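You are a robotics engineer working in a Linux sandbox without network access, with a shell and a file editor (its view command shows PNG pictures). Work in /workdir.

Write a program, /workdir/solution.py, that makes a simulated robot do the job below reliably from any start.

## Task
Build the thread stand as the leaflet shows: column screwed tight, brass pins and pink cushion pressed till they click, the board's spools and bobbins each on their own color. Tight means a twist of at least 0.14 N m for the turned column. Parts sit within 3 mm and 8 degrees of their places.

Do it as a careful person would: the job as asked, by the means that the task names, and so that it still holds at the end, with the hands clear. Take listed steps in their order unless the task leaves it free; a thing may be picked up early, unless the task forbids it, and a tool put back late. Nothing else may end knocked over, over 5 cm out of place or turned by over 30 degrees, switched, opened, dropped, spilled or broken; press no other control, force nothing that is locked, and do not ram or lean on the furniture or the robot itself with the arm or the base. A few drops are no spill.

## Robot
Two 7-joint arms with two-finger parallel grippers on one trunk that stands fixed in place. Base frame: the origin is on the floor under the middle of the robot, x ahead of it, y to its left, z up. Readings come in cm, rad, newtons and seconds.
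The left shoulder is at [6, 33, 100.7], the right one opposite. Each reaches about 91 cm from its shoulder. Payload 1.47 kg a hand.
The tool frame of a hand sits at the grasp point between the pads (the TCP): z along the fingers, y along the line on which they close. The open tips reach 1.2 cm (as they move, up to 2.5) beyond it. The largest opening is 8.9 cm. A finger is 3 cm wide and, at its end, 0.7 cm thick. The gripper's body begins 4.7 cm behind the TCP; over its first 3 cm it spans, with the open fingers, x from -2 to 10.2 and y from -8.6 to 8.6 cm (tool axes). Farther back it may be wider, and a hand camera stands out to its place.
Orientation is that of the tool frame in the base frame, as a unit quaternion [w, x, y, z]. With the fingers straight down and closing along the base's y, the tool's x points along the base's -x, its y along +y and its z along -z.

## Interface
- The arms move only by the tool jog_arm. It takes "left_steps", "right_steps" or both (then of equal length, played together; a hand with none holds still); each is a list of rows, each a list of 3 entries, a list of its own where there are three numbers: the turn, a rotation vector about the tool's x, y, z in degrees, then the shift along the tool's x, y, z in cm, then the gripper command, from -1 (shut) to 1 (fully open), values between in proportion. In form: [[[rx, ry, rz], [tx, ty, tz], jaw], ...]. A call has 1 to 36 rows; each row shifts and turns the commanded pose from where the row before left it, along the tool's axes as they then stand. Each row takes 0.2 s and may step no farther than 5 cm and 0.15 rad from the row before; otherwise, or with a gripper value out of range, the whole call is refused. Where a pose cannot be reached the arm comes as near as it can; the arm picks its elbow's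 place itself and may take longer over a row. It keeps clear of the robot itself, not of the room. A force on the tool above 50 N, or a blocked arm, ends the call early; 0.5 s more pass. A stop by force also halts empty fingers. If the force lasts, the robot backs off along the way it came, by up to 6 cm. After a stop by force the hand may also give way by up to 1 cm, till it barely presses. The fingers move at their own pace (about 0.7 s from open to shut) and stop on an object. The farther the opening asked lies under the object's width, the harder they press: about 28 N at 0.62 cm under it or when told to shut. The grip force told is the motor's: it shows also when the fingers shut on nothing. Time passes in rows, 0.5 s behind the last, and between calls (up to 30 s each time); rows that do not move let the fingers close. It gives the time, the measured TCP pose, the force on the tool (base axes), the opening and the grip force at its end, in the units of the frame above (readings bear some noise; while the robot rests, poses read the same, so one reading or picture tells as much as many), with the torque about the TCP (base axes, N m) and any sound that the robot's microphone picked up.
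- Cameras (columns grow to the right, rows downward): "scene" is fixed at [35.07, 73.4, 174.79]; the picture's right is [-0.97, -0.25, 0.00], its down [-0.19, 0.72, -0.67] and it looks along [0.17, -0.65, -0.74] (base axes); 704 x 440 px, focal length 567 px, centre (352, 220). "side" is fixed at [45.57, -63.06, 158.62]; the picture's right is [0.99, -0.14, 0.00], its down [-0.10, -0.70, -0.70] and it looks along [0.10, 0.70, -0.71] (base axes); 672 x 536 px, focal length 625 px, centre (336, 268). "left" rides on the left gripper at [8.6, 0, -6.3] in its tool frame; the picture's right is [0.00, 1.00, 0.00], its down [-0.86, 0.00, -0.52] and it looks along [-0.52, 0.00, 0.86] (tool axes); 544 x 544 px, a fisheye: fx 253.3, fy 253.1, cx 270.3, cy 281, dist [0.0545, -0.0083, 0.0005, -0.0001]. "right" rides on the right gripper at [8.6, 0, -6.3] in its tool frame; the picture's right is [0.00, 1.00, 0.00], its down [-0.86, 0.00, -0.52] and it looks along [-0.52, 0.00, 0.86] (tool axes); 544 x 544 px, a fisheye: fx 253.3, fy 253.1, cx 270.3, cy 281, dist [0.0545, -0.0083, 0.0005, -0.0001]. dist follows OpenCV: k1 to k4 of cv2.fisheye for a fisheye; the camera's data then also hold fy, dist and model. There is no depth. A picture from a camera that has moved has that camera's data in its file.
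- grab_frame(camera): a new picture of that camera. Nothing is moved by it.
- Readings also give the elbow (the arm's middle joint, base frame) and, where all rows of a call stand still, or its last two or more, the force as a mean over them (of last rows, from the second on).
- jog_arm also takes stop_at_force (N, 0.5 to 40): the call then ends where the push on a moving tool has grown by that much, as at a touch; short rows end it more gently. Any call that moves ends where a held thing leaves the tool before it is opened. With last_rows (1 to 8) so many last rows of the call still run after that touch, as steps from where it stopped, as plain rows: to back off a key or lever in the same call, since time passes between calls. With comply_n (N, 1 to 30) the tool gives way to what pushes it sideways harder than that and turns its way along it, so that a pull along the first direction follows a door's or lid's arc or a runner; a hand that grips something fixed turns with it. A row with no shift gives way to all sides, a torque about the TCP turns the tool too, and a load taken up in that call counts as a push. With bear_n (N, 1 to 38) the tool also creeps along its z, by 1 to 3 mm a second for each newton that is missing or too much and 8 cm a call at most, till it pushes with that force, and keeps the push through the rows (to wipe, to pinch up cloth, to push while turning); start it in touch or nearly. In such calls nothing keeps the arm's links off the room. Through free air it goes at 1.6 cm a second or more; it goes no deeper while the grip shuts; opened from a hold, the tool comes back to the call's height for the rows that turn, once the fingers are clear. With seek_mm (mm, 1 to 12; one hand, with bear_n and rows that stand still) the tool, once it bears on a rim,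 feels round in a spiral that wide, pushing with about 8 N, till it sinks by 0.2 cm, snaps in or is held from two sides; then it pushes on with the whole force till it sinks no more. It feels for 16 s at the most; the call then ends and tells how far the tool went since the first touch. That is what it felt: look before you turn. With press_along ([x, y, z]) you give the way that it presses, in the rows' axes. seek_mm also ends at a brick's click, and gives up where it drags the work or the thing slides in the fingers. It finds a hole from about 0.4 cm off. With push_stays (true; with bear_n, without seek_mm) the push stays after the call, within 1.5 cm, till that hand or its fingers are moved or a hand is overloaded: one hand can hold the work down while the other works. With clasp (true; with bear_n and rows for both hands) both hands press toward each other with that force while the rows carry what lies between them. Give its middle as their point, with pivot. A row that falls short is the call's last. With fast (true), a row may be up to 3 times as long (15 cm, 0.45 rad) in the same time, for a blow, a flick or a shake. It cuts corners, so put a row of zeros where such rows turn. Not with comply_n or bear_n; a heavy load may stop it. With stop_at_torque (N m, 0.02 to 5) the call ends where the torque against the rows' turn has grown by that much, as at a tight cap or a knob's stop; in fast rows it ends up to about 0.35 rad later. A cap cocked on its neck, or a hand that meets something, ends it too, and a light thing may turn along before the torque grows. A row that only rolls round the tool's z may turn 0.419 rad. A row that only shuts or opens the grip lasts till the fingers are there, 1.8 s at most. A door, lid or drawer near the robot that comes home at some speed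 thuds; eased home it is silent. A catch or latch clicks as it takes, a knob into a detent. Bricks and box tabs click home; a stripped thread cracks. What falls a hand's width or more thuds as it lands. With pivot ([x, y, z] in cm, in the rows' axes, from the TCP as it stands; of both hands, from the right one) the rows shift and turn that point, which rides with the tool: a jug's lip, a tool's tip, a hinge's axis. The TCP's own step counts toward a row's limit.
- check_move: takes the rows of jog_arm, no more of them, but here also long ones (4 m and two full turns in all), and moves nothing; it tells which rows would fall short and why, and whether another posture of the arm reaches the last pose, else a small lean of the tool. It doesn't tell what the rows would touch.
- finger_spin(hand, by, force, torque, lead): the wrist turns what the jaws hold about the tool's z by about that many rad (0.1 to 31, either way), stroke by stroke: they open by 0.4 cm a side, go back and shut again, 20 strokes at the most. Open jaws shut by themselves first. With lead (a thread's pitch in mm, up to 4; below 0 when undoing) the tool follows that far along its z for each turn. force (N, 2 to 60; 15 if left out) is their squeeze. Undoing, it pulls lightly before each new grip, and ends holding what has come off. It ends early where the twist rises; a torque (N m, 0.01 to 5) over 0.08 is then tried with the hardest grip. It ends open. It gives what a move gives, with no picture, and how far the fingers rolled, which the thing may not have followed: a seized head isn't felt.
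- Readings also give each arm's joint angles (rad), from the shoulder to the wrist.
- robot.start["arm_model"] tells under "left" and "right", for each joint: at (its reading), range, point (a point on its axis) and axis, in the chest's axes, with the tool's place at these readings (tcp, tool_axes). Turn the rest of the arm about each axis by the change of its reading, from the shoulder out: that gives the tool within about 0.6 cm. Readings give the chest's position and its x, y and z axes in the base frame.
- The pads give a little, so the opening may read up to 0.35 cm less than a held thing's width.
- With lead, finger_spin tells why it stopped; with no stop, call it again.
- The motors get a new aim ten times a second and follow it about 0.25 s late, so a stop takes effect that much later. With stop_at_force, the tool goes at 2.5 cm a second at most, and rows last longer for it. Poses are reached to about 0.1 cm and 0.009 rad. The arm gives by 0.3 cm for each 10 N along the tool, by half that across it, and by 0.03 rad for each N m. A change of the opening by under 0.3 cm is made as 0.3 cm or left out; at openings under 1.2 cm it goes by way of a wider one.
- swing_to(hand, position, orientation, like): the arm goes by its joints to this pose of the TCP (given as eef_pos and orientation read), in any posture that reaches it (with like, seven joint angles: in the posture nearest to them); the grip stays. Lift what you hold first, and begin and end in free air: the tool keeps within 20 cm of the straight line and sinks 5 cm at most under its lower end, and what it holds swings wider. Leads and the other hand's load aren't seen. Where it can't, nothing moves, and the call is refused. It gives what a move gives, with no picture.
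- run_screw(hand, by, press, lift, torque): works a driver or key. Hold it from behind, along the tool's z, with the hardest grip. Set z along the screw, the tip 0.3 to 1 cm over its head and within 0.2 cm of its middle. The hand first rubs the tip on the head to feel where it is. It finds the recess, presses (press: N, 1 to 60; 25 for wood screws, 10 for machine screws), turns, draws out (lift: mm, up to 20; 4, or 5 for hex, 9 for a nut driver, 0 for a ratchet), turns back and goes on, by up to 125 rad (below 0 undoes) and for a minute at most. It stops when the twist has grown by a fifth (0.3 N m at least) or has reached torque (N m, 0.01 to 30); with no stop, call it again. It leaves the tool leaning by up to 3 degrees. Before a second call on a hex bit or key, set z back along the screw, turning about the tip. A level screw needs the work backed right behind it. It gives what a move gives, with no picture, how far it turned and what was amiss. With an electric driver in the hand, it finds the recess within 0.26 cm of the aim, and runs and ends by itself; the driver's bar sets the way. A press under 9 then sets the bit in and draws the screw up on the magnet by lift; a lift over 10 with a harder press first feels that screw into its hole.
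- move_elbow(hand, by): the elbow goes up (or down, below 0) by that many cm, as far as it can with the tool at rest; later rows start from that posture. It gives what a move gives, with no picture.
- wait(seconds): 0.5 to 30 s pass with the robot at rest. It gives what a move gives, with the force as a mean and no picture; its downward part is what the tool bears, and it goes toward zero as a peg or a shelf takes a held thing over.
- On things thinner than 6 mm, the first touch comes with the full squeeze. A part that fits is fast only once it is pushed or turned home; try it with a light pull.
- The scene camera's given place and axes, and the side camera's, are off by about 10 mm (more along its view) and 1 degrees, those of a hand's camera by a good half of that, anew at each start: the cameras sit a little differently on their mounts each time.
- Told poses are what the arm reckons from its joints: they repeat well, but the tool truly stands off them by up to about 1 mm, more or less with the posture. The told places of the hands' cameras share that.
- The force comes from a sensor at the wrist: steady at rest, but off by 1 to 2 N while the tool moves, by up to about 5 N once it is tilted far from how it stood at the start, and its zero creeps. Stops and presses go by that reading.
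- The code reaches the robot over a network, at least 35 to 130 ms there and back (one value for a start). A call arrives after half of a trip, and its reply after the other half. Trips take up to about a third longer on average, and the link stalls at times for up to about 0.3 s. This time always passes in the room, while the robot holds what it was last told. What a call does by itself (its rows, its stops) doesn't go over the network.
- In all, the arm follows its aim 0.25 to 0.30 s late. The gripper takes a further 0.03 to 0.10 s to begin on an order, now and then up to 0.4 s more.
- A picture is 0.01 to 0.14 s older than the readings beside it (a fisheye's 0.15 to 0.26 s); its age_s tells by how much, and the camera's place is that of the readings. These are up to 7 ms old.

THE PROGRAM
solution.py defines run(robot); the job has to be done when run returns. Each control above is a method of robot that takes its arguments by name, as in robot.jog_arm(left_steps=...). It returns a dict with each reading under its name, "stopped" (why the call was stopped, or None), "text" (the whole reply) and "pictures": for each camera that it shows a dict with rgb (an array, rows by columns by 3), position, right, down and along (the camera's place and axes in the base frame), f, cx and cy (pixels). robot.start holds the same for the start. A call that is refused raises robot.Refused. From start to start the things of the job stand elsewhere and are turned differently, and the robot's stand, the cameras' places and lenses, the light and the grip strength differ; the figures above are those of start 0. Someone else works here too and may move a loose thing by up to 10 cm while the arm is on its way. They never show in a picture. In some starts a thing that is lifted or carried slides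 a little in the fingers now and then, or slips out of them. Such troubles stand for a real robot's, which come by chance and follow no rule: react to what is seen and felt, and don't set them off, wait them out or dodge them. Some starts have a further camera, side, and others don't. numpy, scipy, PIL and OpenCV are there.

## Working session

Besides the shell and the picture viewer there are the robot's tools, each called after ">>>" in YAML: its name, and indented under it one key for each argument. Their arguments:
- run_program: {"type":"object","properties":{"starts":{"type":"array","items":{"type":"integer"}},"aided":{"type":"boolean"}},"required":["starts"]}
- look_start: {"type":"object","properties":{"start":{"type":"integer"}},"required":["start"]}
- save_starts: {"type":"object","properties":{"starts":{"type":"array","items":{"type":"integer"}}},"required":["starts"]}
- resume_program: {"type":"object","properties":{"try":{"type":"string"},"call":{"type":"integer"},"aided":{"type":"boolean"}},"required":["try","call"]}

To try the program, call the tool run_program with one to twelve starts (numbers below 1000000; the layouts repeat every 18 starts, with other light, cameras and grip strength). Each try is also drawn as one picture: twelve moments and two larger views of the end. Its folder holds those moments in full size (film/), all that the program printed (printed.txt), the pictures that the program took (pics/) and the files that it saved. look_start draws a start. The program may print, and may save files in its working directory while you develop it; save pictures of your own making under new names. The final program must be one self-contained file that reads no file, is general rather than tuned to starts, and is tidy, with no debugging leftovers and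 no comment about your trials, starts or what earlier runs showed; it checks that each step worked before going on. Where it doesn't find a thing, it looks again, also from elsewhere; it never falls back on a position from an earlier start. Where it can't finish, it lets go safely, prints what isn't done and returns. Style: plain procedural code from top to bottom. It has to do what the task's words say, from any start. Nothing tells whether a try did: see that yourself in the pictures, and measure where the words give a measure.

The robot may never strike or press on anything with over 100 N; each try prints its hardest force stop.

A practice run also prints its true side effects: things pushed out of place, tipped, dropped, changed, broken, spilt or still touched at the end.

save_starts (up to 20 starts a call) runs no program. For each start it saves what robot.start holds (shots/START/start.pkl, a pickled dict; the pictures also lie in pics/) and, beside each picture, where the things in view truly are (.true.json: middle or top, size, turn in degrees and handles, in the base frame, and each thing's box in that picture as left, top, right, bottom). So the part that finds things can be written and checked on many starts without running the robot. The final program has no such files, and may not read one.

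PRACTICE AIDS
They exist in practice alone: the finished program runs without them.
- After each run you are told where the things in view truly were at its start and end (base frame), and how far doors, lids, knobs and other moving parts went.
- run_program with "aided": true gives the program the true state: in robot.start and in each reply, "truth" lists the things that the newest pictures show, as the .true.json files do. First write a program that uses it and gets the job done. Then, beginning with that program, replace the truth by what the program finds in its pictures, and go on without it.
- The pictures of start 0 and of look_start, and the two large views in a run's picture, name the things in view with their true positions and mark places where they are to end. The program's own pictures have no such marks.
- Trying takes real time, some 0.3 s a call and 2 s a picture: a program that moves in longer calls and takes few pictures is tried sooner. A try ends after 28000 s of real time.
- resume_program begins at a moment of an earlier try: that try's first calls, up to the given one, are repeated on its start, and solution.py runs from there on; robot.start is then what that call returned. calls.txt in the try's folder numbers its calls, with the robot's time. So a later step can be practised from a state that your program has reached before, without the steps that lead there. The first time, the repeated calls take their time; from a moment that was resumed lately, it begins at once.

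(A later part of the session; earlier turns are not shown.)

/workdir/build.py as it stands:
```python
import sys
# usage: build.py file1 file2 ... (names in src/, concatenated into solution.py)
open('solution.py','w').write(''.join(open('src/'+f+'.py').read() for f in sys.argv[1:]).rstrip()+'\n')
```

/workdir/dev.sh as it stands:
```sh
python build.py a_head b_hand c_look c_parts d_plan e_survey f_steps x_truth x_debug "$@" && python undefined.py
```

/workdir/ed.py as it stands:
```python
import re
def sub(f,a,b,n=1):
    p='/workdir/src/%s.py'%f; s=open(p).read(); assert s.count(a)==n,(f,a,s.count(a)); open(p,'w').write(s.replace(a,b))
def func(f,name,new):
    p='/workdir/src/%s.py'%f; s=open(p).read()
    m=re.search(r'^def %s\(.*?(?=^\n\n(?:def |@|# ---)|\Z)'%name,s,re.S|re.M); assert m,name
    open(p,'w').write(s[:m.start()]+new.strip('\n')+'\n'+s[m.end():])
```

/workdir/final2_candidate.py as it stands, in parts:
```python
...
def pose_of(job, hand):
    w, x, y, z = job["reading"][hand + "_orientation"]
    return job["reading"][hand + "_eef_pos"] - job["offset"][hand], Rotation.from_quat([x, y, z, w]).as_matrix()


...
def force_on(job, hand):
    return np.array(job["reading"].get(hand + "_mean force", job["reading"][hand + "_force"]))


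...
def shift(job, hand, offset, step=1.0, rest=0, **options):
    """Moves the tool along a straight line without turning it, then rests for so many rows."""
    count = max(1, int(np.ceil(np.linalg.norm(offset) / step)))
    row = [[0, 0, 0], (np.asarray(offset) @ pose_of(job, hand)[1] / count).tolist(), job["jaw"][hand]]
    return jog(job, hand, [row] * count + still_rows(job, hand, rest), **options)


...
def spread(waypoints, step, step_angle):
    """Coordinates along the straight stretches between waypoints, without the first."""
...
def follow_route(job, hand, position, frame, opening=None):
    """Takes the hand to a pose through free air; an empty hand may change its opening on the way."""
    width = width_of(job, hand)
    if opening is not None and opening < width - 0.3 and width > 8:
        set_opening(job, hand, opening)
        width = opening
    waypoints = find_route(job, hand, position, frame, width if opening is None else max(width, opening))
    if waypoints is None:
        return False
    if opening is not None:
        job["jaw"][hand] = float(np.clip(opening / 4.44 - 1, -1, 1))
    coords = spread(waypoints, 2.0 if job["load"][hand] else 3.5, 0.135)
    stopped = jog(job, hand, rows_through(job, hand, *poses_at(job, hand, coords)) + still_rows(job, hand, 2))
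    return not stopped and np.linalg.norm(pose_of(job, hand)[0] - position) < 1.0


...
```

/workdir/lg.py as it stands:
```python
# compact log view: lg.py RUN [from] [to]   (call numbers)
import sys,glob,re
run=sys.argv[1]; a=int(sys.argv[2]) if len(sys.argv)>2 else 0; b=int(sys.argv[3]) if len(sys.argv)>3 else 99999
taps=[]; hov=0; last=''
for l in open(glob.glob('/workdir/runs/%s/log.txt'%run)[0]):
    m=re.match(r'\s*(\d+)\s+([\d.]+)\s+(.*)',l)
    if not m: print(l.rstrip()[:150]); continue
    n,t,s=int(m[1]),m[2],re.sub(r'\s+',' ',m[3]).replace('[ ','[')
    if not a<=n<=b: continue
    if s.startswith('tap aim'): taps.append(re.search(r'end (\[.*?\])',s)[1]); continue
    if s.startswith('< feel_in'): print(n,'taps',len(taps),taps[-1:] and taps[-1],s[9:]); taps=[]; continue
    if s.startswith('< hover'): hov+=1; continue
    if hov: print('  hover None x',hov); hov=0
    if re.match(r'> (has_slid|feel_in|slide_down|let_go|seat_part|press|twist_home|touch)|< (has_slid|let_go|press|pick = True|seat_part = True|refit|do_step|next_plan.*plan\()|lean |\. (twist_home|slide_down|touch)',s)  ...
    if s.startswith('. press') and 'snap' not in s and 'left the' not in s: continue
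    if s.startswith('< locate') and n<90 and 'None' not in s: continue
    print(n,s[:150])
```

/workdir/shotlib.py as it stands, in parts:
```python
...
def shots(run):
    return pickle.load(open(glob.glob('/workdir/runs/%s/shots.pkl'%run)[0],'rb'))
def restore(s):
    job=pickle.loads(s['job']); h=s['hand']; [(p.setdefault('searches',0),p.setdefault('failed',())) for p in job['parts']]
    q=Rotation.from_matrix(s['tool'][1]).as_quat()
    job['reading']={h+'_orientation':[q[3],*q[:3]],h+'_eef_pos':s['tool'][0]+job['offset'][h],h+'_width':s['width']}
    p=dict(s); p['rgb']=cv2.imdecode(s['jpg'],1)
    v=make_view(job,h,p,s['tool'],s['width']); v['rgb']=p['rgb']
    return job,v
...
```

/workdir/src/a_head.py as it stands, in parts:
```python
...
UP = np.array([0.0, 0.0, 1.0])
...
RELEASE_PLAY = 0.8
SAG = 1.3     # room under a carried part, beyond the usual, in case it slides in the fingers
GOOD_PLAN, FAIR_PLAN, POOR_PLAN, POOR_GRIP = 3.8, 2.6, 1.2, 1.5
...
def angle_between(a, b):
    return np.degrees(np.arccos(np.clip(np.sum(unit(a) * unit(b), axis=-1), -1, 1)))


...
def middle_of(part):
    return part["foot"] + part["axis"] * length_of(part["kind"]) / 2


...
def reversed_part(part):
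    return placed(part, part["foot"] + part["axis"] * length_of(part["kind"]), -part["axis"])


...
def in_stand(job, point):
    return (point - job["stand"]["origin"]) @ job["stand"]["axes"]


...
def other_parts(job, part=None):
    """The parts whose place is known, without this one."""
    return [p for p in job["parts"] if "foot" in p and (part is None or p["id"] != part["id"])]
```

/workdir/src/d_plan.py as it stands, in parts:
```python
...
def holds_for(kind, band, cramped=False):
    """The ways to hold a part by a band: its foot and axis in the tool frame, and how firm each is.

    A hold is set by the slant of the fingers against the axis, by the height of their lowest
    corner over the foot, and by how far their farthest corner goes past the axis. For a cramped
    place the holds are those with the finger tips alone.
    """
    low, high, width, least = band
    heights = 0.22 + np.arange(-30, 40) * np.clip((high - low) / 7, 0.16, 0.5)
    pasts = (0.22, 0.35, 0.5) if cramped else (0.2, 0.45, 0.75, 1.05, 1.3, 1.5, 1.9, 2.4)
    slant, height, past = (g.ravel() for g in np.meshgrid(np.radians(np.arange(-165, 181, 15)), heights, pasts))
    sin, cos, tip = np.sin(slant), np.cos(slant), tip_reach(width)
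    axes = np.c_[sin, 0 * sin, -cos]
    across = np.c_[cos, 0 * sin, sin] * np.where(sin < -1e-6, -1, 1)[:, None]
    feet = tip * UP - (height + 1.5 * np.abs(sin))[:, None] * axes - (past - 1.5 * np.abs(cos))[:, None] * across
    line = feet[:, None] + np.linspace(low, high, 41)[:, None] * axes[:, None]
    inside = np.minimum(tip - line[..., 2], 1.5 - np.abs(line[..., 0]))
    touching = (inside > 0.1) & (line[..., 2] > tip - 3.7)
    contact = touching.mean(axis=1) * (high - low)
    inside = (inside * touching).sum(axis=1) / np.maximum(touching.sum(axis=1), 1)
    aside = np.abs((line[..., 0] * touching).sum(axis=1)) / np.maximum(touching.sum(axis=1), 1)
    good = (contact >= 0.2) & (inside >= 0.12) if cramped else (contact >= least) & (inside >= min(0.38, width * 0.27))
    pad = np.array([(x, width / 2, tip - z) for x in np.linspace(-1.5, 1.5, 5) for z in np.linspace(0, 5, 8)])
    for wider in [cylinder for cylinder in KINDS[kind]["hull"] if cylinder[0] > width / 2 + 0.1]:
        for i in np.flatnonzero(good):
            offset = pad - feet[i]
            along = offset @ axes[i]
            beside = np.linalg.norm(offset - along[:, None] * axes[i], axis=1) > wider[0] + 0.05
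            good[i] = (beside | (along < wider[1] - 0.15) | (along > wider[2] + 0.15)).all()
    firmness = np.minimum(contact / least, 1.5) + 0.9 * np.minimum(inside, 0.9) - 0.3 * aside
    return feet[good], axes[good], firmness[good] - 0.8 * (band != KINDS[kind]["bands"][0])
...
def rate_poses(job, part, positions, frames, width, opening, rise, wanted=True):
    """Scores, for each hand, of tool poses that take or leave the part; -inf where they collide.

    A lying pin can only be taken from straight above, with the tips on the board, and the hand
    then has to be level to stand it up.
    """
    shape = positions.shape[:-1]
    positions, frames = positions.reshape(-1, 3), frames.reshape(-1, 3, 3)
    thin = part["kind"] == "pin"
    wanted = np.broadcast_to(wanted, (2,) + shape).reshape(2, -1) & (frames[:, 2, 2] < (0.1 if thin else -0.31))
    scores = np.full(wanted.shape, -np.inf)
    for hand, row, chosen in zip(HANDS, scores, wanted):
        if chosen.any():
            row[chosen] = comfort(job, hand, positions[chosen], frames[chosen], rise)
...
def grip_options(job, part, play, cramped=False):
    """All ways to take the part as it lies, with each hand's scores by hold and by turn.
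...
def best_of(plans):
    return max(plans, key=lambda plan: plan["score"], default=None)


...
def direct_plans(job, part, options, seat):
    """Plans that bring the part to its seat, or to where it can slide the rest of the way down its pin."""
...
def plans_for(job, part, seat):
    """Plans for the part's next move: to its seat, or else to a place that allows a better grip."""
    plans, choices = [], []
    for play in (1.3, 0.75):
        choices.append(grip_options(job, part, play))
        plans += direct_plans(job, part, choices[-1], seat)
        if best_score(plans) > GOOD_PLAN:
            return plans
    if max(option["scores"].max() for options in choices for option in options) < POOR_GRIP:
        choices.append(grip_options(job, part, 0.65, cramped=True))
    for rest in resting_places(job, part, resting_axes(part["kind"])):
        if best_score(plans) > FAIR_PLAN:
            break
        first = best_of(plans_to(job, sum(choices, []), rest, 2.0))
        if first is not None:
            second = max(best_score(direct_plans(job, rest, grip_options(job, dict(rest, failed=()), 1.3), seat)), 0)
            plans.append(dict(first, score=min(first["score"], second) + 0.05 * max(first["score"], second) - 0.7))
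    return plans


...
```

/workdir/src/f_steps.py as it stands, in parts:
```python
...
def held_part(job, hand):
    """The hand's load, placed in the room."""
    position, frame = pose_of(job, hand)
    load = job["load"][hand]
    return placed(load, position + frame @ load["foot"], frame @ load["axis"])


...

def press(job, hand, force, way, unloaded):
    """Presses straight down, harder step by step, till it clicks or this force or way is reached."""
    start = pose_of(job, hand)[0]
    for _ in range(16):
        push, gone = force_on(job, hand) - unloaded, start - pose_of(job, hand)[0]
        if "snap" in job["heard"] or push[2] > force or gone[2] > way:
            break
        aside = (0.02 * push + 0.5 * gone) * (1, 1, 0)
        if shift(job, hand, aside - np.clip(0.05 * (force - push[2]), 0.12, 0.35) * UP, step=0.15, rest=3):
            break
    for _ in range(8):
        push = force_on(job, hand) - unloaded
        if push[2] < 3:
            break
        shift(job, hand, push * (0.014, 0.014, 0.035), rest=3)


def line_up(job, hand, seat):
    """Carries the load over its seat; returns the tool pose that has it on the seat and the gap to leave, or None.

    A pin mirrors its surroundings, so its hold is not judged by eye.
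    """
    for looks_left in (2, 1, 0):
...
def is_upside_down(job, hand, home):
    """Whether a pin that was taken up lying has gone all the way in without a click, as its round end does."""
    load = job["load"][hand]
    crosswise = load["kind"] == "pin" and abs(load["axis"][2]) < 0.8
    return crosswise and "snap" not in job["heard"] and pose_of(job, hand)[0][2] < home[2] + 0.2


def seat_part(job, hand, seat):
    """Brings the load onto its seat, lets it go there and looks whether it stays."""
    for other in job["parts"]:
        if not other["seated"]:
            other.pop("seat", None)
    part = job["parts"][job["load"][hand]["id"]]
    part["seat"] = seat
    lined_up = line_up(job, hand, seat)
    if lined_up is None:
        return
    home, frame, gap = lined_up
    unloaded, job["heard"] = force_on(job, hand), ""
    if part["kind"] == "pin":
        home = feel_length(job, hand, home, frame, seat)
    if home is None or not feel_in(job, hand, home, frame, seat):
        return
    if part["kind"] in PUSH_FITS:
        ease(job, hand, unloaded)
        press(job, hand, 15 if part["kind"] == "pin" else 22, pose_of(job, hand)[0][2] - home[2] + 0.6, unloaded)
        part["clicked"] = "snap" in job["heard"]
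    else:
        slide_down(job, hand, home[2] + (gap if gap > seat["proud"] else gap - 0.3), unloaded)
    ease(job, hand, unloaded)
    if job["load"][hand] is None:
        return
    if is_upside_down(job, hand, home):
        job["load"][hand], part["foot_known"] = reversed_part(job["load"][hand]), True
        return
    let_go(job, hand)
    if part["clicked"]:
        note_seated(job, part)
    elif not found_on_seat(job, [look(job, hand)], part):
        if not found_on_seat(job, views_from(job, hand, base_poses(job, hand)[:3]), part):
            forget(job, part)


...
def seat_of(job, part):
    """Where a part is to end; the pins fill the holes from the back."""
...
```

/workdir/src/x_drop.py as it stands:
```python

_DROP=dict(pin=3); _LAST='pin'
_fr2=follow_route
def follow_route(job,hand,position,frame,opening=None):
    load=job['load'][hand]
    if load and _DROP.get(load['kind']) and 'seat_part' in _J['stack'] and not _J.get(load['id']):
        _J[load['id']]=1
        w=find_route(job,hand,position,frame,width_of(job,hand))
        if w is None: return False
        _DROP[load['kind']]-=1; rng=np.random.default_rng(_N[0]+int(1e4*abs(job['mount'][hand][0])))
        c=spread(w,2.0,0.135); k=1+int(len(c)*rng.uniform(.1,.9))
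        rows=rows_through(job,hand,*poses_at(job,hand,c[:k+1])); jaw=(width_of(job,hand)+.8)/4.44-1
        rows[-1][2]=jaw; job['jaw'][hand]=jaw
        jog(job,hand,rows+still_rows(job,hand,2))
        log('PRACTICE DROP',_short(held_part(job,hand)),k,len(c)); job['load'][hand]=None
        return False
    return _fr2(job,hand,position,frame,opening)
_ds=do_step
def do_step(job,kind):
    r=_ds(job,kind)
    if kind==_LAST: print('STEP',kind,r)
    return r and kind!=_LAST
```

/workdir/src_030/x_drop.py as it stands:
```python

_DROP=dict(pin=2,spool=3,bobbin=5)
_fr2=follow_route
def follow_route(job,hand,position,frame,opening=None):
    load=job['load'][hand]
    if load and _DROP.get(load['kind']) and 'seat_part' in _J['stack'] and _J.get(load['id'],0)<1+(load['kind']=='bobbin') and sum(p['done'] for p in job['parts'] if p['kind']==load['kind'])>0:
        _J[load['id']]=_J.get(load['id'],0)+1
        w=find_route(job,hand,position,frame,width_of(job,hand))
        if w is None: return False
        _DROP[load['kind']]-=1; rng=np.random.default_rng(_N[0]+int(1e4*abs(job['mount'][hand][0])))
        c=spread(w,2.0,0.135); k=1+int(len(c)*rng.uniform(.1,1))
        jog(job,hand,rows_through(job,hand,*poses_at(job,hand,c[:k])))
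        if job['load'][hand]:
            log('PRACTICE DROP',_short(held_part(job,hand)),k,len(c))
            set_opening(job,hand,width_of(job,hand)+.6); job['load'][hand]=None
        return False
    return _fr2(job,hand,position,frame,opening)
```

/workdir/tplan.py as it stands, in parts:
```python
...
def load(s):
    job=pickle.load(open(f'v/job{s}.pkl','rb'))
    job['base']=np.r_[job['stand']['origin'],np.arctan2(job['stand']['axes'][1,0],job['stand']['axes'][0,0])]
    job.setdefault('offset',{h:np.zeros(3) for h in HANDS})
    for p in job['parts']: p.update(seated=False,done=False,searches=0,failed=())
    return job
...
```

```bash
cd /workdir && cp -r src src_031 && cat > e9.py <<'E'
from ed import *
sub('d_plan','pasts = (0.22, 0.35, 0.5) if cramped','pasts = (0.23, 0.35, 0.5) if cramped')
sub('d_plan','np.linspace(low, high, 41)','np.linspace(low, high, 161)')
sub('d_plan','''    good = (contact >= 0.2) & (inside >= 0.12) if cramped else (contact >= least) & (inside >= min(0.38, width * 0.27))
''','''    good = (contact >= 0.15) & (inside >= 0.12) if cramped else (contact >= least) & (inside >= min(0.38, width * 0.27))
''')
sub('d_plan','''    if max(option["scores"].max() for options in choices for option in options) < POOR_GRIP:
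        choices.append(grip_options(job, part, 0.65, cramped=True))
''','''    if part["kind"] == "pin" or max(option["scores"].max() for options in choices for option in options) < POOR_GRIP:
        choices.append(grip_options(job, part, 0.65, cramped=True))
        plans += direct_plans(job, part, choices[-1], seat) if part["kind"] == "pin" else []
''')
sub('d_plan','''    A lying pin can only be taken from straight above, with the tips on the board, and the hand
    then has to be level to stand it up.
''','''    A lying pin is taken with the tips on the board, and the hand may have to be level to stand it up.
''')
func('f_steps','press','''
def press(job, hand, force, way, unloaded):
    """Presses straight down, harder step by step, till it clicks or this force or way is reached.

    Returns the height to which the tool came before anything resisted.
    """
    start, free_way = pose_of(job, hand)[0], 0
    for _ in range(16):
        push, gone = force_on(job, hand) - unloaded, start - pose_of(job, hand)[0]
        free_way = gone[2] if push[2] < 3 else free_way
        if "snap" in job["heard"] or push[2] > force or gone[2] > way:
            break
        aside = (0.02 * push + 0.5 * gone) * (1, 1, 0)
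        if shift(job, hand, aside - np.clip(0.05 * (force - push[2]), 0.12, 0.35) * UP, step=0.15, rest=3):
            break
    for _ in range(8):
        push = force_on(job, hand) - unloaded
        if push[2] < 3:
            break
        shift(job, hand, push * (0.014, 0.014, 0.035), rest=3)
    return start[2] - free_way
''')
import re
p='/workdir/src/f_steps.py'; s=open(p).read(); s,n=re.subn(r'def is_upside_down.*?\n\n\n','',s,flags=re.S); assert n==1; open(p,'w').write(s)
sub('f_steps','''        press(job, hand, 15 if part["kind"] == "pin" else 22, pose_of(job, hand)[0][2] - home[2] + 0.6, unloaded)
        part["clicked"] = "snap" in job["heard"]
''','''        way = pose_of(job, hand)[0][2] - home[2] + 0.6
        met_at = press(job, hand, 15 if part["kind"] == "pin" else 22, way, unloaded)
        part["clicked"] = "snap" in job["heard"]
        if part["kind"] == "pin" and job["load"][hand] and not part["clicked"] and met_at < home[2] + 0.4:
            job["load"][hand], part["foot_known"] = reversed_part(job["load"][hand]), True
            return
''')
sub('f_steps','''    if is_upside_down(job, hand, home):
        job["load"][hand], part["foot_known"] = reversed_part(job["load"][hand]), True
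        return
''','')
sub('f_steps','''    """Brings the load onto its seat, lets it go there and looks whether it stays."""
''','''    """Brings the load onto its seat, lets it go there and looks whether it stays.

    A pin that goes all the way in freely and without a click is upside down, and stays in the hand.
    """
''')
sub('b_hand','''    coords = spread(waypoints, 2.0 if job["load"][hand] else 3.5, 0.135)
''','''    load = job["load"][hand]
    coords = spread(waypoints, CARRY_STEPS.get(load["kind"], 2.0) if load else 3.5, 0.135)
''')
sub('a_head','''SAG = 1.3 ''','''CARRY_STEPS = dict(pin=0.7)   # cm a row; a pin that slips from a fast hand is flung far
SAG = 1.3 ''')
E
python e9.py; sed -i 's/^def press(job,hand,\*a): .*/def press(job,hand,*a): move_straight(job,hand,job["H"],pose_of(job,hand)[1]); job["heard"]="snap"; return 999/' mock.py
cat > t5.py <<'E'
from shotlib import *
for run,n in (('031_start4',900),('031_start9',900),('031_start1',900),('031_start6',900),('031_start14',432),('031_start17',360)):
    S=shots(run); s=[s for s in S if s['n']<=n and ('pick' in s['stack'] or 'look_closer' in s['stack'])][-1]; job,_=restore(s)
    for part in [p for p in other_parts(job) if p['kind']=='pin' and not p['seated']]:
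        part['failed']=(); t=time.time(); p=best_of(plans_for(job,part,seat_of(job,part)))
        print(run,in_stand(job,middle_of(part)),part['axis'],p and '%s %.1f open %.1f slant %d lean %d %s'%(p['hand'],p['score'],p['opening'],np.degrees(np.arctan2(p['part']['axis']@p['frame'][:,0],-p['part']['axis']@p['frame'][:,2])),angle_between(p['frame'][:,2],-UP),'final' if p['seat'] else 'RELAY'),'%.1fs'%(time.time()-t))
E
OMP_NUM_THREADS=1 python t5.py
```

```text
031_start4 [  1.43 -14.44  -1.75] [-0.95  0.31 -0.  ] right 2.9 open 1.8 slant 90 lean 0 final 0.5s
031_start9 [ 7.01  8.36 -1.75] [-0.58  0.81 -0.  ] left 1.5 open 1.1 slant -45 lean 45 final 1.2s
031_start9 [ 6.03 26.97 -1.75] [ 1.  0. -0.] left 1.5 open 1.1 slant -45 lean 44 final 1.2s
031_start9 [ 7.87 -6.98 -1.75] [-0.46 -0.89  0.  ] right 1.4 open 1.1 slant -45 lean 44 final 0.5s
031_start1 [ 9.62  3.48 -1.75] [ 0.08 -1.    0.  ] None 0.3s
031_start1 [  3.06 -30.02  -1.75] [ 1.   -0.01 -0.  ] right 1.6 open 1.1 slant -45 lean 44 final 1.2s
031_start1 [  3.06 -18.08  -1.75] [ 1.  0. -0.] right 1.7 open 1.1 slant -45 lean 44 final 1.2s
031_start6 [  3.05 -21.    -1.75] [ 1.   -0.01  0.  ] right 1.6 open 1.1 slant -45 lean 45 final 1.3s
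031_start6 [ 9.87  0.73 -1.55] [-0.02 -1.    0.04] None 0.3s
031_start6 [ 9.05  3.97 -1.75] [ 0.08 -1.    0.  ] None 0.3s
031_start14 [-0.6  12.94 -1.75] [ 0.42 -0.91  0.  ] left -0.5 open 1.8 slant 90 lean 0 RELAY 1.1s
031_start14 [3.64 4.21 0.25] [ 0.63 -0.78  0.  ] left 1.8 open 1.1 slant -45 lean 48 final 0.5s
031_start14 [1.34 3.26 0.25] [ 0.92 -0.4  -0.  ] left 1.5 open 1.1 slant -45 lean 44 final 1.0s
031_start17 [ 9.15 -2.42 -1.75] [-0.22 -0.98  0.  ] None 0.3s
031_start17 [ 8.06 -9.15 -1.75] [ 0.53  0.85 -0.  ] right 1.6 open 1.1 slant -44 lean 44 final 1.1s
031_start17 [ 8.45 -0.68 -0.14] [-0.72 -0.68  0.13] right 3.5 open 1.8 slant -29 lean 57 final 0.5s
```

```bash
cd /workdir && cat src/x_resume.py resume.txt; for r in 031_start9 031_start14; do grep -E "< seat_part|> pick|snap" runs/$r/log.txt | sed 's/  */ /g' | cut -c1-100 | sed -n 8,13p; done; grep -E "^ *(42[2-9]|43[0-3]) " runs/031_start14/log.txt | sed 's/  */ /g' | cut -c1-100; head -3 runs/031_start14/calls.txt | cut -c1-200; wc -l runs/031_start14/calls.txt
```

```text
import os as _os
def build(job):
    run,n=open('/workdir/resume.txt').read().split()[:2]; n=int(n)
    s=[s for s in _pickle.load(open('/workdir/runs/%s/shots.pkl'%run,'rb')) if s['n']<=n][-1]
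    job.update(_pickle.loads(s['job'])); _N[0]=n
    jog(job,'left',still_rows(job,'left',1))
    for p in job['parts']: p['searches']=0
    exec(open('/workdir/resume.txt').read().split('\n',1)[1],globals(),dict(job=job))
def new_job(robot):
    robot.start.setdefault('arm_model',dict(left=dict(point=[[6,33,0]]),right=dict(point=[[6,-33,0]])))
    robot.start.setdefault('chest position',[0,0,100.7])
    _J['stack']=[]; _J['job']=_new_job(_Robot(robot)); return _J['job']
020_start0 730
for kind in list(SEATS)[1:2]: do_step(job,kind)
 253 480.1 < seat_part = None
 281 522.1 > pick plan(left pin 6.2 w0.50+1.3 slant 29 lean 29 roll 1 final)
 302 565.5 . press [67.82 8.48 94.74] F [-0.6 0.2 9. ] T [-0.09 -0.04 -0.01] w 0.48 26.2 snap 
 308 575.2 < seat_part = None
 308 575.2 > pick plan(left pin -0.5 w0.50+1.3 slant -90 lean 0 roll -42 RELAY)
 322 602.8 > pick plan(left blue spool 6.6 w3.15+1.3 slant 0 lean 0 roll 92 RELAY)
 356 607.8 > pick plan(left pin 6.2 w0.50+1.3 slant 29 lean 29 roll -3 final)
 366 632.0 < seat_part = None
 399 688.9 > pick plan(left pin 6.2 w0.50+1.3 slant 29 lean 29 roll 0 final)
 421 731.0 . press [72.75 8.59 94.81] F [-1.1 0.6 8.5] T [-0.01 -0.11 0.05] w 0.49 26.3 snap 
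 427 740.9 < seat_part = None
 427 740.9 > pick plan(left blue spool 6.6 w3.15+1.3 slant 14 lean 14 roll 40 RELAY)
 422 732.5 . press [72.74 8.6 94.81] F [ 0.9 -0.7 5.8] T [-0.07 -0.21 0.05] w 0.49 26.4 
 423 733.9 . press [72.77 8.59 94.81] F [-0.5 -0.2 4. ] T [-0.03 -0.11 0.04] w 0.49 26.0 
 424 735.3 . press [72.78 8.58 94.82] F [ 0. -0.5 1. ] T [-0.03 -0.12 0.04] w 0.49 26.2 
 424 736.6 < press = None
 425 737.8 > let_go left
 427 740.9 < let_go = pin [4.18 3.97 2.59] [-0. 0. 1.] m0.51 c0.53
 427 740.9 < seat_part = None
 427 740.9 < next_plan pin = plan(left blue spool 6.6 w3.15+1.3 slant 14 lean 14 roll 40 RELAY)
 427 740.9 > pick plan(left blue spool 6.6 w3.15+1.3 slant 14 lean 14 roll 40 RELAY)
 430 747.8 seen_again blue spool [ 0.79 16.69 0. ] [0. 0. 1.] -> [-0.01 0.02 0. ] m0.72 c0.79 true-e
1 0.1 s check_move
2 6.1 s jog_arm
3 6.2 s check_move
550 runs/031_start14/calls.txt
```

```bash
cd /workdir && printf '031_start14 430\nprint(do_step(job,"pin"))\n' > resume.txt && bash dev.sh x_resume
```

```text
(no output)
```

>>> resume_program:
  try: "031_start14"
  call: 430
  aided: true

```text
start 14: the program ran to its end; ended at 1054 s after 164 calls; force stops 0; side effects: none; picture: runs/032_start14/film.png
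truly, at the start (base frame, cm): green wooden spool middle [70.3, 38.9, 88.4], turned -83.0 degrees; green plastic bobbin middle [71.1, 25.4, 87.5], turned 99.0 degrees; red wooden spool middle [79.8, 35.7, 88.9], turned 111.0 degrees; red plastic bobbin middle [60.4, 18.4, 87.5], turned -152.0 degrees; blue wooden spool middle [69.9, 20.7, 88.9], turned 133.0 degrees; blue plastic bobbin middle [60.1, 38.1, 86.6], turned 152.0 degrees; yellow wooden spool middle [56.1, 10.5, 87.5], turned 89.0 degrees; yellow plastic bobbin middle [62.8, 24.0, 87.5], turned 53.0 degrees; cushion collar middle [58.1, -12.7, 87.4], turned 13.0 degrees; turned column middle [69.8, -6.5, 88.3], turned 84.0 degrees; brass pin middle [63.2, -8.5, 90.7], turned -90.0 degrees; brass pin middle [63.2, -13.3, 90.7], turned -90.0 degrees; brass pin middle [63.2, -18.1, 90.7], turned -90.0 degrees; brass pin middle [63.2, -22.9, 90.7], turned -90.0 degrees; pink cushion top middle [80.0, -26.8, 88.9], turned 151.0 degrees
truly, at the end (base frame, cm): green wooden spool middle [70.3, 39.0, 88.4], turned -82.0 degrees; green plastic bobbin middle [71.1, 25.4, 87.5], turned 99.0 degrees; red wooden spool middle [79.8, 35.7, 88.9], turned 111.0 degrees; red plastic bobbin middle [60.4, 18.4, 87.5], turned -152.0 degrees; blue wooden spool middle [69.9, 20.7, 88.9], turned 133.0 degrees; blue plastic bobbin middle [60.1, 38.1, 86.6], turned 152.0 degrees; yellow wooden spool middle [56.1, 10.5, 87.5], turned 89.0 degrees; yellow plastic bobbin middle [62.8, 24.0, 87.5], turned 53.0 degrees; cushion collar middle [58.0, -12.7, 87.4], turned 13.0 degrees; turned column middle [69.0, 4.0, 94.0], turned -179.0 degrees; brass pin middle [65.0, 8.2, 91.5], turned -121.0 degrees; brass pin middle [64.8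, 0.0, 91.5], turned 77.0 degrees; brass pin middle [73.0, -0.2, 91.5], turned 78.0 degrees; brass pin middle [73.2, 8.0, 91.5], turned -98.0 degrees; pink cushion top middle [80.0, -26.8, 88.9], turned 151.0 degrees
True
Not done: cushion, yellow spool, red spool, green spool, blue spool, yellow bobbin, red bobbin, green bobbin, blue bobbin, collar.
```

```bash
cd /workdir && cat > pl.sh <<'E'
python lg.py $1 ${2:-100} | grep -E "PRACT|pick|locate|next_plan|left the|> set_down|taps|snap|on seat .* True|click_home =|longer|CRASH|Error" | sed -E 's/locate (\[[0-9]+\]).* = /locate \1 /; s/\. press.*snap/snap/; s/(longer -?[0-9]\.[0-9]{2}).*/\1/' | cut -c1-110
E
bash pl.sh 032_start14
```

```text
431 > pick plan(left pin 1.8 w0.50+0.6 slant -45 lean 48 roll -24 final)
444 longer 0.00
446 taps 2 [0. 0. 0.86]  = True
453 snap 
460 > pick plan(left pin 2.6 w0.50+1.3 slant 90 lean 0 roll -48 final)
472 longer 0.29
474 taps 2 [0. -0.05 0.89]  = True
488 > set_down left [12]
494 > pick plan(left pin 1.6 w0.50+0.6 slant -45 lean 44 roll -1 final)
507 longer 0.08
509 taps 2 [-0.04 -0.01 0.71]  = True
521 > set_down left [12]
527 > pick plan(left pin 2.9 w0.50+1.3 slant 90 lean 0 roll 17 final)
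539 longer 0.16
541 taps 2 [0.01 -0.03 0.8 ]  = True
547 snap 
552 > pick plan(left pin 1.6 w0.50+0.6 slant 90 lean 0 roll 57 RELAY)
559 > set_down left [1]
565 > pick plan(left pin 2.8 w0.50+1.3 slant 90 lean 0 roll 1 final)
577 longer 0.16
579 taps 2 [0. -0.06 0.87]  = True
586 snap 
```

```bash
cd /workdir; for r in 030_start0 030_start5 030_start13; do echo == $r; bash pl.sh $r | grep -E "PRACT|locate|left the" | grep -v " pin " | head -16; done
```

```text
== 030_start0
125 . travel [48.01 -11.53 95.51] F [2.1 -0.1 -0.5] T [0.08 0.22 0.09] w 0.0 20.5 the held thing left the tool
142 < locate [5] column [-11.38 -10.96 -1.1 ] [-0.64 -0.76 -0.14] m0.58 c0.97
443 PRACTICE DROP green spool [7.16 7.84 7.95] [-0.06 0.03 1. ] m0.76 c1.00 12 20
461 < locate [5] green spool [9.06 4.92 0.38] [0.72 -0.53 0.45] m0.46 c0.85
470 < locate [8] green spool [9.15 4.94 0.36] [0.72 -0.54 0.45] m0.47 c0.94
479 PRACTICE DROP yellow spool [-4.32 3.38 10.88] [-0. -0. 1.] m0.61 c0.96 17 21
495 < locate [5] None
536 < locate [18] None
548 PRACTICE DROP blue spool [4.18 4.13 10.92] [0. -0. 1.] m0.72 c0.98 21 21
641 < locate [30] None
744 < locate [30] None
744 < locate [30] yellow bobbin [13.79 23.21 -1.9 ] [1. 0.03 0. ] m0.47 c0.50
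755 < locate [33] yellow bobbin [13.76 23.27 -1.9 ] [1. 0. 0.] m0.46 c0.71
855 < locate [30] None
855 < locate [30] yellow bobbin [13.8 23.21 -1.9 ] [1. 0.06 0. ] m0.45 c0.52
866 < locate [33] yellow bobbin [13.78 23.27 -1.9 ] [1. 0.04 0. ] m0.42 c0.75
== 030_start5
334 . press [54.17 6.39 94.06] F [-1.9 -4. -4.4] T [0.72 -0.3 -0.08] w 0.0 22.7 the held thing left the tool; 
613 PRACTICE DROP green spool [6.58 14.19 7.66] [-0. -0. 1.] m0.79 c0.97 13 24
629 < locate [5] green spool [6.61 14.22 0. ] [0. 0. 1.] m0.65 c0.82
667 PRACTICE DROP yellow spool [-7.41 21.25 3.08] [0. -0. 1.] m0.65 c0.99 7 24
683 < locate [5] yellow spool [-7.41 21.26 0. ] [-0. -0. 1.] m0.57 c0.93
720 PRACTICE DROP blue spool [4.44 11.6 2.84] [0. 0. 1.] m0.80 c0.98 9 16
736 < locate [5] blue spool [4.47 11.61 0. ] [-0. 0. 1.] m0.60 c0.90
785 PRACTICE DROP blue bobbin [3.1 7.47 7.93] [-0. 0. 1.] m0.81 c0.99 11 14
801 < locate [5] blue bobbin [5.01 18.21 -1. ] [0.41 -0.91 0. ] m0.51 c0.95
810 < locate [8] blue bobbin [5.05 18.24 -1. ] [0.39 -0.92 0. ] m0.47 c0.92
819 PRACTICE DROP red bobbin [0.03 17.43 2.96] [0. -0.01 1. ] m0.80 c0.99 8 18
835 < locate [5] red bobbin [-0.05 17.37 -1.4 ] [-0. 0. 1.] m0.70 c0.95
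851 PRACTICE DROP red bobbin [0.29 12.26 1.3 ] [0. 0. 1.] m0.81 c0.98 4 12
867 < locate [5] red bobbin [0.24 12.34 -1.4 ] [-0. 0. 1.] m0.71 c0.76
893 PRACTICE DROP yellow bobbin [-8.54 1.72 9.53] [-0.02 0.01 1. ] m0.51 c0.81 21 25
909 < locate [5] None
== 030_start13
634 PRACTICE DROP red spool [-9.23 8. 3.34] [-0.3 -0.01 0.96] m0.67 c0.82 4 12
650 < locate [5] red spool [-8.6 8.33 0. ] [0. -0. 1.] m0.56 c0.70
659 PRACTICE DROP yellow spool [-4.09 -4.05 10.9 ] [0. 0. 1.] m0.54 c0.96 26 26
675 < locate [5] yellow spool [-11.85 -0.37 -1.3 ] [-1. 0.01 0. ] m0.37 c0.84
684 < locate [8] yellow spool [-11.8 -0.45 -1.3 ] [-1. -0.01 -0. ] m0.38 c0.98
779 < locate [5] yellow spool [-3.53 -1.98 2. ] [-0. -0. 1.] m0.53 c0.44
832 PRACTICE DROP green spool [4.73 -2.65 10.94] [-0.01 0.01 1. ] m0.59 c0.89 31 32
848 < locate [5] green spool [9.17 -0.07 0.4 ] [0.89 -0.02 0.45] m0.47 c0.68
857 < locate [8] green spool [9.17 -0.05 0.38] [0.9 -0.01 0.43] m0.45 c0.86
931 PRACTICE DROP green bobbin [4.26 10.43 2.67] [0. 0.02 1. ] m0.83 c1.00 5 18
947 < locate [5] green bobbin [4.18 10.05 -1.4 ] [-0. 0. 1.] m0.54 c0.67
956 PRACTICE DROP green bobbin [4.05 -4.08 9.52] [-0. -0. 1.] m0.83 c1.00 16 16
981 PRACTICE DROP yellow bobbin [-5.44 11.28 7.9 ] [0.01 0. 1. ] m0.82 c1.00 13 22
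997 < locate [5] yellow bobbin [-5.46 11.32 -1.4 ] [-0. 0. 1.] m0.58 c0.86
1006 PRACTICE DROP yellow bobbin [-6.36 8.87 9.57] [-0. 0.01 1. ] m0.83 c0.98 8 15
1022 < locate [5] yellow bobbin [-6.41 9.03 -1.4 ] [-0. 0. 1.] m0.57 c0.64
```

```bash
cd /workdir && sed -i 's/c=spread(w,2.0,0.135)/c=spread(w,CARRY_STEPS.get(load["kind"],2.0),0.135)/; s/c\[:k+1\]/c[:k+2]/; s/rows\[-1\]\[2\]=jaw;/rows[-1][2]=rows[-2][2]=jaw;/' src/x_drop.py && bash dev.sh x_drop
```

```text
(no output)
```

>>> run_program:
  starts: [4,9,1,6]
  aided: true

```text
start 4: the program ran to its end; ended at 1482 s after 932 calls; force stops 0; side effects: none; picture: runs/033_start4/film.png
truly, at the start (base frame, cm): green wooden spool middle [66.6, 24.0, 88.9], turned -97.0 degrees; green plastic bobbin middle [57.0, 9.0, 87.5], turned -5.0 degrees; red wooden spool middle [69.5, 17.4, 88.9], turned -14.0 degrees; red plastic bobbin middle [53.1, 30.4, 86.6], turned -6.0 degrees; blue wooden spool middle [79.8, 26.5, 87.5], turned -89.0 degrees; blue plastic bobbin middle [54.7, 24.4, 87.5], turned 123.0 degrees; yellow wooden spool middle [71.1, 12.0, 88.9], turned 148.0 degrees; yellow plastic bobbin middle [53.2, -6.4, 86.6], turned 66.0 degrees; cushion collar middle [66.1, -33.4, 87.7], turned 172.0 degrees; turned column middle [61.3, -21.6, 88.3], turned -9.0 degrees; brass pin middle [58.2, -13.5, 90.7], turned -90.0 degrees; brass pin middle [58.2, -18.3, 90.7], turned -90.0 degrees; brass pin middle [58.2, -23.1, 90.7], turned -90.0 degrees; brass pin middle [58.2, -27.9, 90.7], turned -90.0 degrees; pink cushion top middle [78.4, -29.5, 88.5], turned -102.0 degrees
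truly, at the end (base frame, cm): green wooden spool middle [66.6, 24.0, 88.9], turned -97.0 degrees; green plastic bobbin middle [57.0, 9.0, 87.5], turned -5.0 degrees; red wooden spool middle [69.5, 17.4, 88.9], turned -14.0 degrees; red plastic bobbin middle [53.1, 30.4, 86.6], turned -6.0 degrees; blue wooden spool middle [79.8, 26.5, 87.5], turned -89.0 degrees; blue plastic bobbin middle [54.7, 24.4, 87.5], turned 123.0 degrees; yellow wooden spool middle [71.1, 12.0, 88.9], turned 148.0 degrees; yellow plastic bobbin middle [53.2, -6.4, 86.6], turned 66.0 degrees; cushion collar middle [66.1, -33.4, 87.7], turned 172.0 degrees; turned column middle [64.0, -0.9, 94.0], turned 175.0 degrees; brass pin middle [68.1, -5.0, 91.5], turned -157.0 degrees; brass pin middle [73.4, -4.3, 87.1], turned -9.0 degrees; brass pin middle [73.5, 0.9, 87.1], turned 175.0 degrees; brass pin middle [68.2, 3.1, 91.5], turned -51.0 degrees; pink cushion top middle [81.2, -32.1, 88.0], turned -50.0 degrees
The column has slipped out of the fingers.
The column is screwed in with 0.22 N m.
STEP pin False
Not done: cushion, yellow spool, red spool, green spool, blue spool, yellow bobbin, red bobbin, green bobbin, blue bobbin, collar, pin, pin.

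start 9: the program ran to its end; ended at 1281 s after 748 calls; force stops 0; side effects: none; picture: runs/033_start9/film.png
truly, at the start (base frame, cm): green wooden spool middle [78.0, 35.1, 88.4], turned -132.0 degrees; green plastic bobbin middle [53.4, 12.5, 87.1], turned -44.0 degrees; red wooden spool middle [55.6, 29.7, 88.9], turned 151.0 degrees; red plastic bobbin middle [60.5, 22.7, 87.5], turned 70.0 degrees; blue wooden spool middle [63.5, 14.9, 88.9], turned -117.0 degrees; blue plastic bobbin middle [56.0, 19.2, 87.5], turned -118.0 degrees; yellow wooden spool middle [61.4, 33.2, 88.9], turned -126.0 degrees; yellow plastic bobbin middle [78.2, 30.1, 86.6], turned -107.0 degrees; cushion collar middle [64.4, -8.5, 87.7], turned -165.0 degrees; turned column middle [75.1, -24.5, 88.3], turned -13.0 degrees; brass pin middle [58.2, -8.5, 90.7], turned -90.0 degrees; brass pin middle [58.2, -13.3, 90.7], turned -90.0 degrees; brass pin middle [58.2, -18.1, 90.7], turned -90.0 degrees; brass pin middle [58.2, -22.9, 90.7], turned -90.0 degrees; pink cushion top middle [67.0, -16.4, 88.9], turned 108.0 degrees; thread stand base middle [64.0, 4.0, 88.5], turned -90.0 degrees
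truly, at the end (base frame, cm): green wooden spool middle [78.0, 35.2, 88.4], turned -132.0 degrees; green plastic bobbin middle [53.4, 12.5, 87.0], turned -43.0 degrees; red wooden spool middle [55.6, 29.7, 88.9], turned 151.0 degrees; red plastic bobbin middle [60.5, 22.7, 87.5], turned 70.0 degrees; blue wooden spool middle [63.5, 14.9, 88.9], turned -117.0 degrees; blue plastic bobbin middle [56.0, 19.2, 87.5], turned -118.0 degrees; yellow wooden spool middle [61.4, 33.2, 88.9], turned -126.0 degrees; yellow plastic bobbin middle [78.2, 30.1, 86.6], turned -107.0 degrees; cushion collar middle [64.4, -8.5, 87.7], turned -165.0 degrees; turned column middle [64.0, 4.0, 94.0], turned 89.0 degrees; brass pin middle [65.8, 2.9, 89.1], turned 172.0 degrees; brass pin middle [67.4, 7.0, 89.1], turned -159.0 degrees; brass pin middle [68.4, -23.1, 87.1], turned -90.0 degrees; brass pin middle [68.2, 8.0, 91.5], turned -98.0 degrees; pink cushion top middle [67.0, -16.4, 88.9], turned 108.0 degrees
The column is screwed in with 0.23 N m.
STEP pin False
Not done: cushion, yellow spool, red spool, green spool, blue spool, yellow bobbin, red bobbin, green bobbin, blue bobbin, collar, pin, pin, pin.

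start 1: the program ran to its end; ended at 834 s after 461 calls; force stops 0; side effects: none; picture: runs/033_start1/film.png
truly, at the start (base frame, cm): green wooden spool middle [78.7, 24.9, 87.5], turned 87.0 degrees; green plastic bobbin middle [70.5, 9.3, 87.5], turned -159.0 degrees; red wooden spool middle [54.6, 22.4, 88.9], turned 151.0 degrees; red plastic bobbin middle [69.1, 13.8, 87.5], turned -52.0 degrees; blue wooden spool middle [54.9, 12.3, 88.9], turned -158.0 degrees; blue plastic bobbin middle [65.4, 3.1, 87.5], turned 18.0 degrees; yellow wooden spool middle [54.4, 3.4, 88.9], turned 3.0 degrees; yellow plastic bobbin middle [74.6, 19.7, 87.5], turned -94.0 degrees; cushion collar middle [64.5, -30.5, 87.7], turned -50.0 degrees; turned column middle [67.2, -22.2, 88.3], turned -111.0 degrees; brass pin middle [58.2, -18.5, 90.7], turned -90.0 degrees; brass pin middle [58.2, -23.3, 90.7], turned -90.0 degrees; brass pin middle [58.2, -28.1, 90.7], turned -90.0 degrees; brass pin middle [58.2, -32.9, 90.7], turned -90.0 degrees; pink cushion top middle [78.4, -34.2, 88.5], turned 22.0 degrees; thread stand base middle [64.0, -6.0, 88.5], turned -90.0 degrees
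truly, at the end (base frame, cm): green wooden spool middle [78.7, 24.9, 87.5], turned 87.0 degrees; green plastic bobbin middle [70.5, 9.3, 87.5], turned -159.0 degrees; red wooden spool middle [54.6, 22.4, 88.9], turned 151.0 degrees; red plastic bobbin middle [69.1, 13.8, 87.5], turned -52.0 degrees; blue wooden spool middle [54.9, 12.3, 88.9], turned -158.0 degrees; blue plastic bobbin middle [65.4, 3.1, 87.5], turned 18.0 degrees; yellow wooden spool middle [54.4, 3.4, 88.9], turned 3.0 degrees; yellow plastic bobbin middle [74.6, 19.7, 87.5], turned -94.0 degrees; cushion collar middle [64.5, -30.5, 87.7], turned -50.0 degrees; turned column middle [64.0, -6.0, 94.0], turned -148.0 degrees; brass pin middle [68.0, -10.1, 91.5], turned -12.0 degrees; brass pin middle [59.8, -10.1, 91.6], turned -120.0 degrees; brass pin middle [68.1, -1.9, 91.5], turned -44.0 degrees; brass pin middle [59.9, -1.9, 91.5], turned -90.0 degrees; pink cushion top middle [78.4, -34.1, 88.5], turned 21.0 degrees
The column is screwed in with 0.22 N m.
STEP pin True
Not done: cushion, yellow spool, red spool, green spool, blue spool, yellow bobbin, red bobbin, green bobbin, blue bobbin, collar.

start 6: the program ran to its end; ended at 1797 s after 1118 calls; force stops 0; side effects: none; picture: runs/033_start6/film.png
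truly, at the start (base frame, cm): green wooden spool middle [69.8, 5.1, 88.9], turned -18.0 degrees; green plastic bobbin middle [63.2, 10.9, 87.5], turned -36.0 degrees; red wooden spool middle [70.7, 22.7, 88.9], turned 171.0 degrees; red plastic bobbin middle [52.5, -6.5, 86.6], turned -77.0 degrees; blue wooden spool middle [57.0, 10.0, 88.9], turned -22.0 degrees; blue plastic bobbin middle [52.8, 24.9, 86.6], turned 100.0 degrees; yellow wooden spool middle [63.0, 4.9, 88.9], turned 103.0 degrees; yellow plastic bobbin middle [55.0, 5.1, 87.5], turned -34.0 degrees; cushion collar middle [67.5, -35.0, 87.7], turned 61.0 degrees; turned column middle [62.1, -26.4, 88.3], turned -13.0 degrees; brass pin middle [58.2, -18.5, 90.7], turned -90.0 degrees; brass pin middle [58.2, -23.3, 90.7], turned -90.0 degrees; brass pin middle [58.2, -28.1, 90.7], turned -90.0 degrees; brass pin middle [58.2, -32.9, 90.7], turned -90.0 degrees; pink cushion top middle [75.9, -38.6, 88.9], turned 48.0 degrees; thread stand base middle [64.0, -6.0, 88.5], turned -90.0 degrees
truly, at the end (base frame, cm): green wooden spool middle [69.8, 5.1, 88.9], turned -18.0 degrees; green plastic bobbin middle [63.2, 10.9, 87.5], turned -36.0 degrees; red wooden spool middle [70.7, 22.7, 88.9], turned 171.0 degrees; red plastic bobbin middle [52.5, -6.5, 86.6], turned -77.0 degrees; blue wooden spool middle [57.0, 10.0, 88.9], turned -22.0 degrees; blue plastic bobbin middle [52.8, 24.9, 86.6], turned 100.0 degrees; yellow wooden spool middle [63.0, 4.9, 88.9], turned 103.0 degrees; yellow plastic bobbin middle [55.0, 5.1, 87.5], turned -34.0 degrees; cushion collar middle [67.5, -35.0, 87.7], turned 61.0 degrees; turned column middle [64.1, -6.0, 94.0], turned -171.0 degrees; brass pin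 middle [60.0, -1.9, 91.5], turned 30.0 degrees; brass pin middle [68.3, -2.0, 91.5], turned -53.0 degrees; brass pin middle [68.1, -10.1, 91.5], turned -150.0 degrees; brass pin middle [67.1, -5.8, 89.1], turned 3.0 degrees; pink cushion top middle [75.9, -38.6, 88.9], turned 48.0 degrees
The column is screwed in with 0.23 N m.
STEP pin False
Not done: cushion, yellow spool, red spool, green spool, blue spool, yellow bobbin, red bobbin, green bobbin, blue bobbin, collar, pin.
```

```bash
cd /workdir; for r in 033_start4 033_start9 033_start1 033_start6; do echo == $r; bash pl.sh $r | awk '/PRACT/{f=1} f' | grep -E "PRACT|locate|RELAY" | uniq -f3 | head -13; done
```

```text
== 033_start4
218 PRACTICE DROP pin [4.51 -4.86 6.38] [0.02 -0.03 1. ] m0.61 c0.50 25 40
233 < locate [5] pin [9.46 -3.42 -1.75] [-0.17 -0.99 0. ] m0.59 c0.81
244 PRACTICE DROP pin [6.69 -1.11 5.79] [0.01 -0.01 1. ] m0.63 c0.51 36 47
259 < locate [5] pin [9.59 1.99 -1.75] [-0.1 -1. 0. ] m0.64 c0.70
268 PRACTICE DROP pin [4.61 2.86 6.27] [0.01 -0.01 1. ] m0.65 c0.52 31 35
283 < locate [5] pin [2.89 4.94 0.25] [0.56 -0.83 0. ] m0.52 c0.37
294 < locate [8] pin [2.87 4.95 0.25] [0.56 -0.83 0. ] m0.56 c0.58
447 < locate [30] pin [9.55 1.8 -1.75] [-0.1 -0.99 -0. ] m0.49 c0.70
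447 < locate [30] pin [9.43 -3.41 -1.75] [-0.16 -0.99 -0. ] m0.48 c0.56
458 < locate [33] pin [9.54 1.81 -1.75] [-0.1 -1. 0. ] m0.52 c0.76
469 < locate [36] pin [9.47 -3.39 -1.75] [-0.16 -0.99 0. ] m0.57 c0.80
563 < locate [30] pin [9.68 0.71 -1.76] [-0.03 -1. 0. ] m0.46 c0.68
563 < locate [30] None
== 033_start9
182 PRACTICE DROP pin [-0.23 -15.15 5.56] [0.01 -0. 1. ] m0.71 c0.60 12 47
199 < locate [5] pin [-0.27 -14.99 -0.37] [-0.53 -0.75 0.4 ] m0.40 c0.61
208 < locate [8] pin [-0.22 -14.86 -0.12] [-0.54 -0.78 0.32] m0.49 c0.63
222 PRACTICE DROP pin [5.69 0.37 6.2 ] [-0.01 -0. 1. ] m0.68 c0.65 33 41
239 < locate [5] None
280 < locate [18] pin [4.88 3.53 0.25] [-0.33 0.95 0. ] m0.50 c0.43
289 < locate [21] pin [4.84 3.64 0.25] [-0.33 0.94 0. ] m0.59 c0.52
299 PRACTICE DROP pin [2.43 -4.24 6.25] [-0. -0.01 1. ] m0.67 c0.62 18 35
316 < locate [5] pin [1.68 -1.58 0.67] [-0.15 -0.99 0.02] m0.43 c0.41
327 < locate [8] None
375 < locate [21] None
494 < locate [30] None
628 < locate [30] pin [3.98 3.26 0.25] [0.43 -0.9 -0. ] m0.59 c0.36
== 033_start1
179 PRACTICE DROP pin [3.45 -15.36 5.94] [0.03 -0.01 1. ] m0.57 c0.60 21 52
199 < locate [5] pin [4.83 -11.27 -1.75] [0.34 0.94 0. ] m0.45 c0.70
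208 < locate [8] pin [4.8 -11.28 -1.75] [0.34 0.94 0. ] m0.54 c0.80
217 PRACTICE DROP pin [-0.25 -7.41 6.19] [0.01 -0. 1. ] m0.58 c0.60 12 35
232 < locate [5] pin [0.41 -7.57 -0.2 ] [0.23 0.87 0.44] m0.54 c0.90
242 PRACTICE DROP pin [0.61 -12.6 6.1 ] [0.01 0. 1. ] m0.63 c0.47 11 40
257 < locate [5] pin [1.88 -9.67 -1.75] [0.78 0.62 0. ] m0.67 c0.74
387 > pick plan(right pin 2.4 w0.50+1.3 slant -90 lean 0 roll 22 RELAY)
== 033_start6
195 PRACTICE DROP pin [4.8 -0.12 6.25] [0.01 -0.01 1. ] m0.57 c0.49 44 52
210 < locate [5] pin [4.6 2.88 0.25] [0.08 -1. -0. ] m0.48 c0.46
219 < locate [8] pin [4.73 2.63 0.25] [0.05 -1. -0. ] m0.47 c0.62
229 PRACTICE DROP pin [1.56 -5.27 6.18] [0.01 -0.01 1. ] m0.57 c0.50 16 35
244 < locate [5] pin [4.35 -3.93 0.25] [-0.73 -0.68 0. ] m0.54 c0.47
253 < locate [8] pin [4.31 -4.04 0.25] [-0.73 -0.68 -0. ] m0.52 c0.62
265 PRACTICE DROP pin [2.75 -15.15 5.92] [0.03 -0.01 1. ] m0.66 c0.48 15 46
280 < locate [5] pin [-2.11 -16.2 -0.84] [-0.96 -0.04 0.27] m0.57 c0.69
280 < locate [5] pin [3.21 1.67 0.25] [-0.13 0.99 -0. ] m0.43 c0.51
289 < locate [8] pin [-2.26 -16.15 -0.79] [-0.97 -0.04 0.26] m0.58 c0.80
298 < locate [11] pin [3.26 1.95 0.25] [-0.11 0.99 0. ] m0.53 c0.58
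357 > pick plan(right pin 1.7 w0.50+0.6 slant -90 lean 0 roll 24 RELAY)
452 < locate [30] pin [3.27 -4.26 0.25] [-0.68 -0.73 0. ] m0.55 c0.56
```

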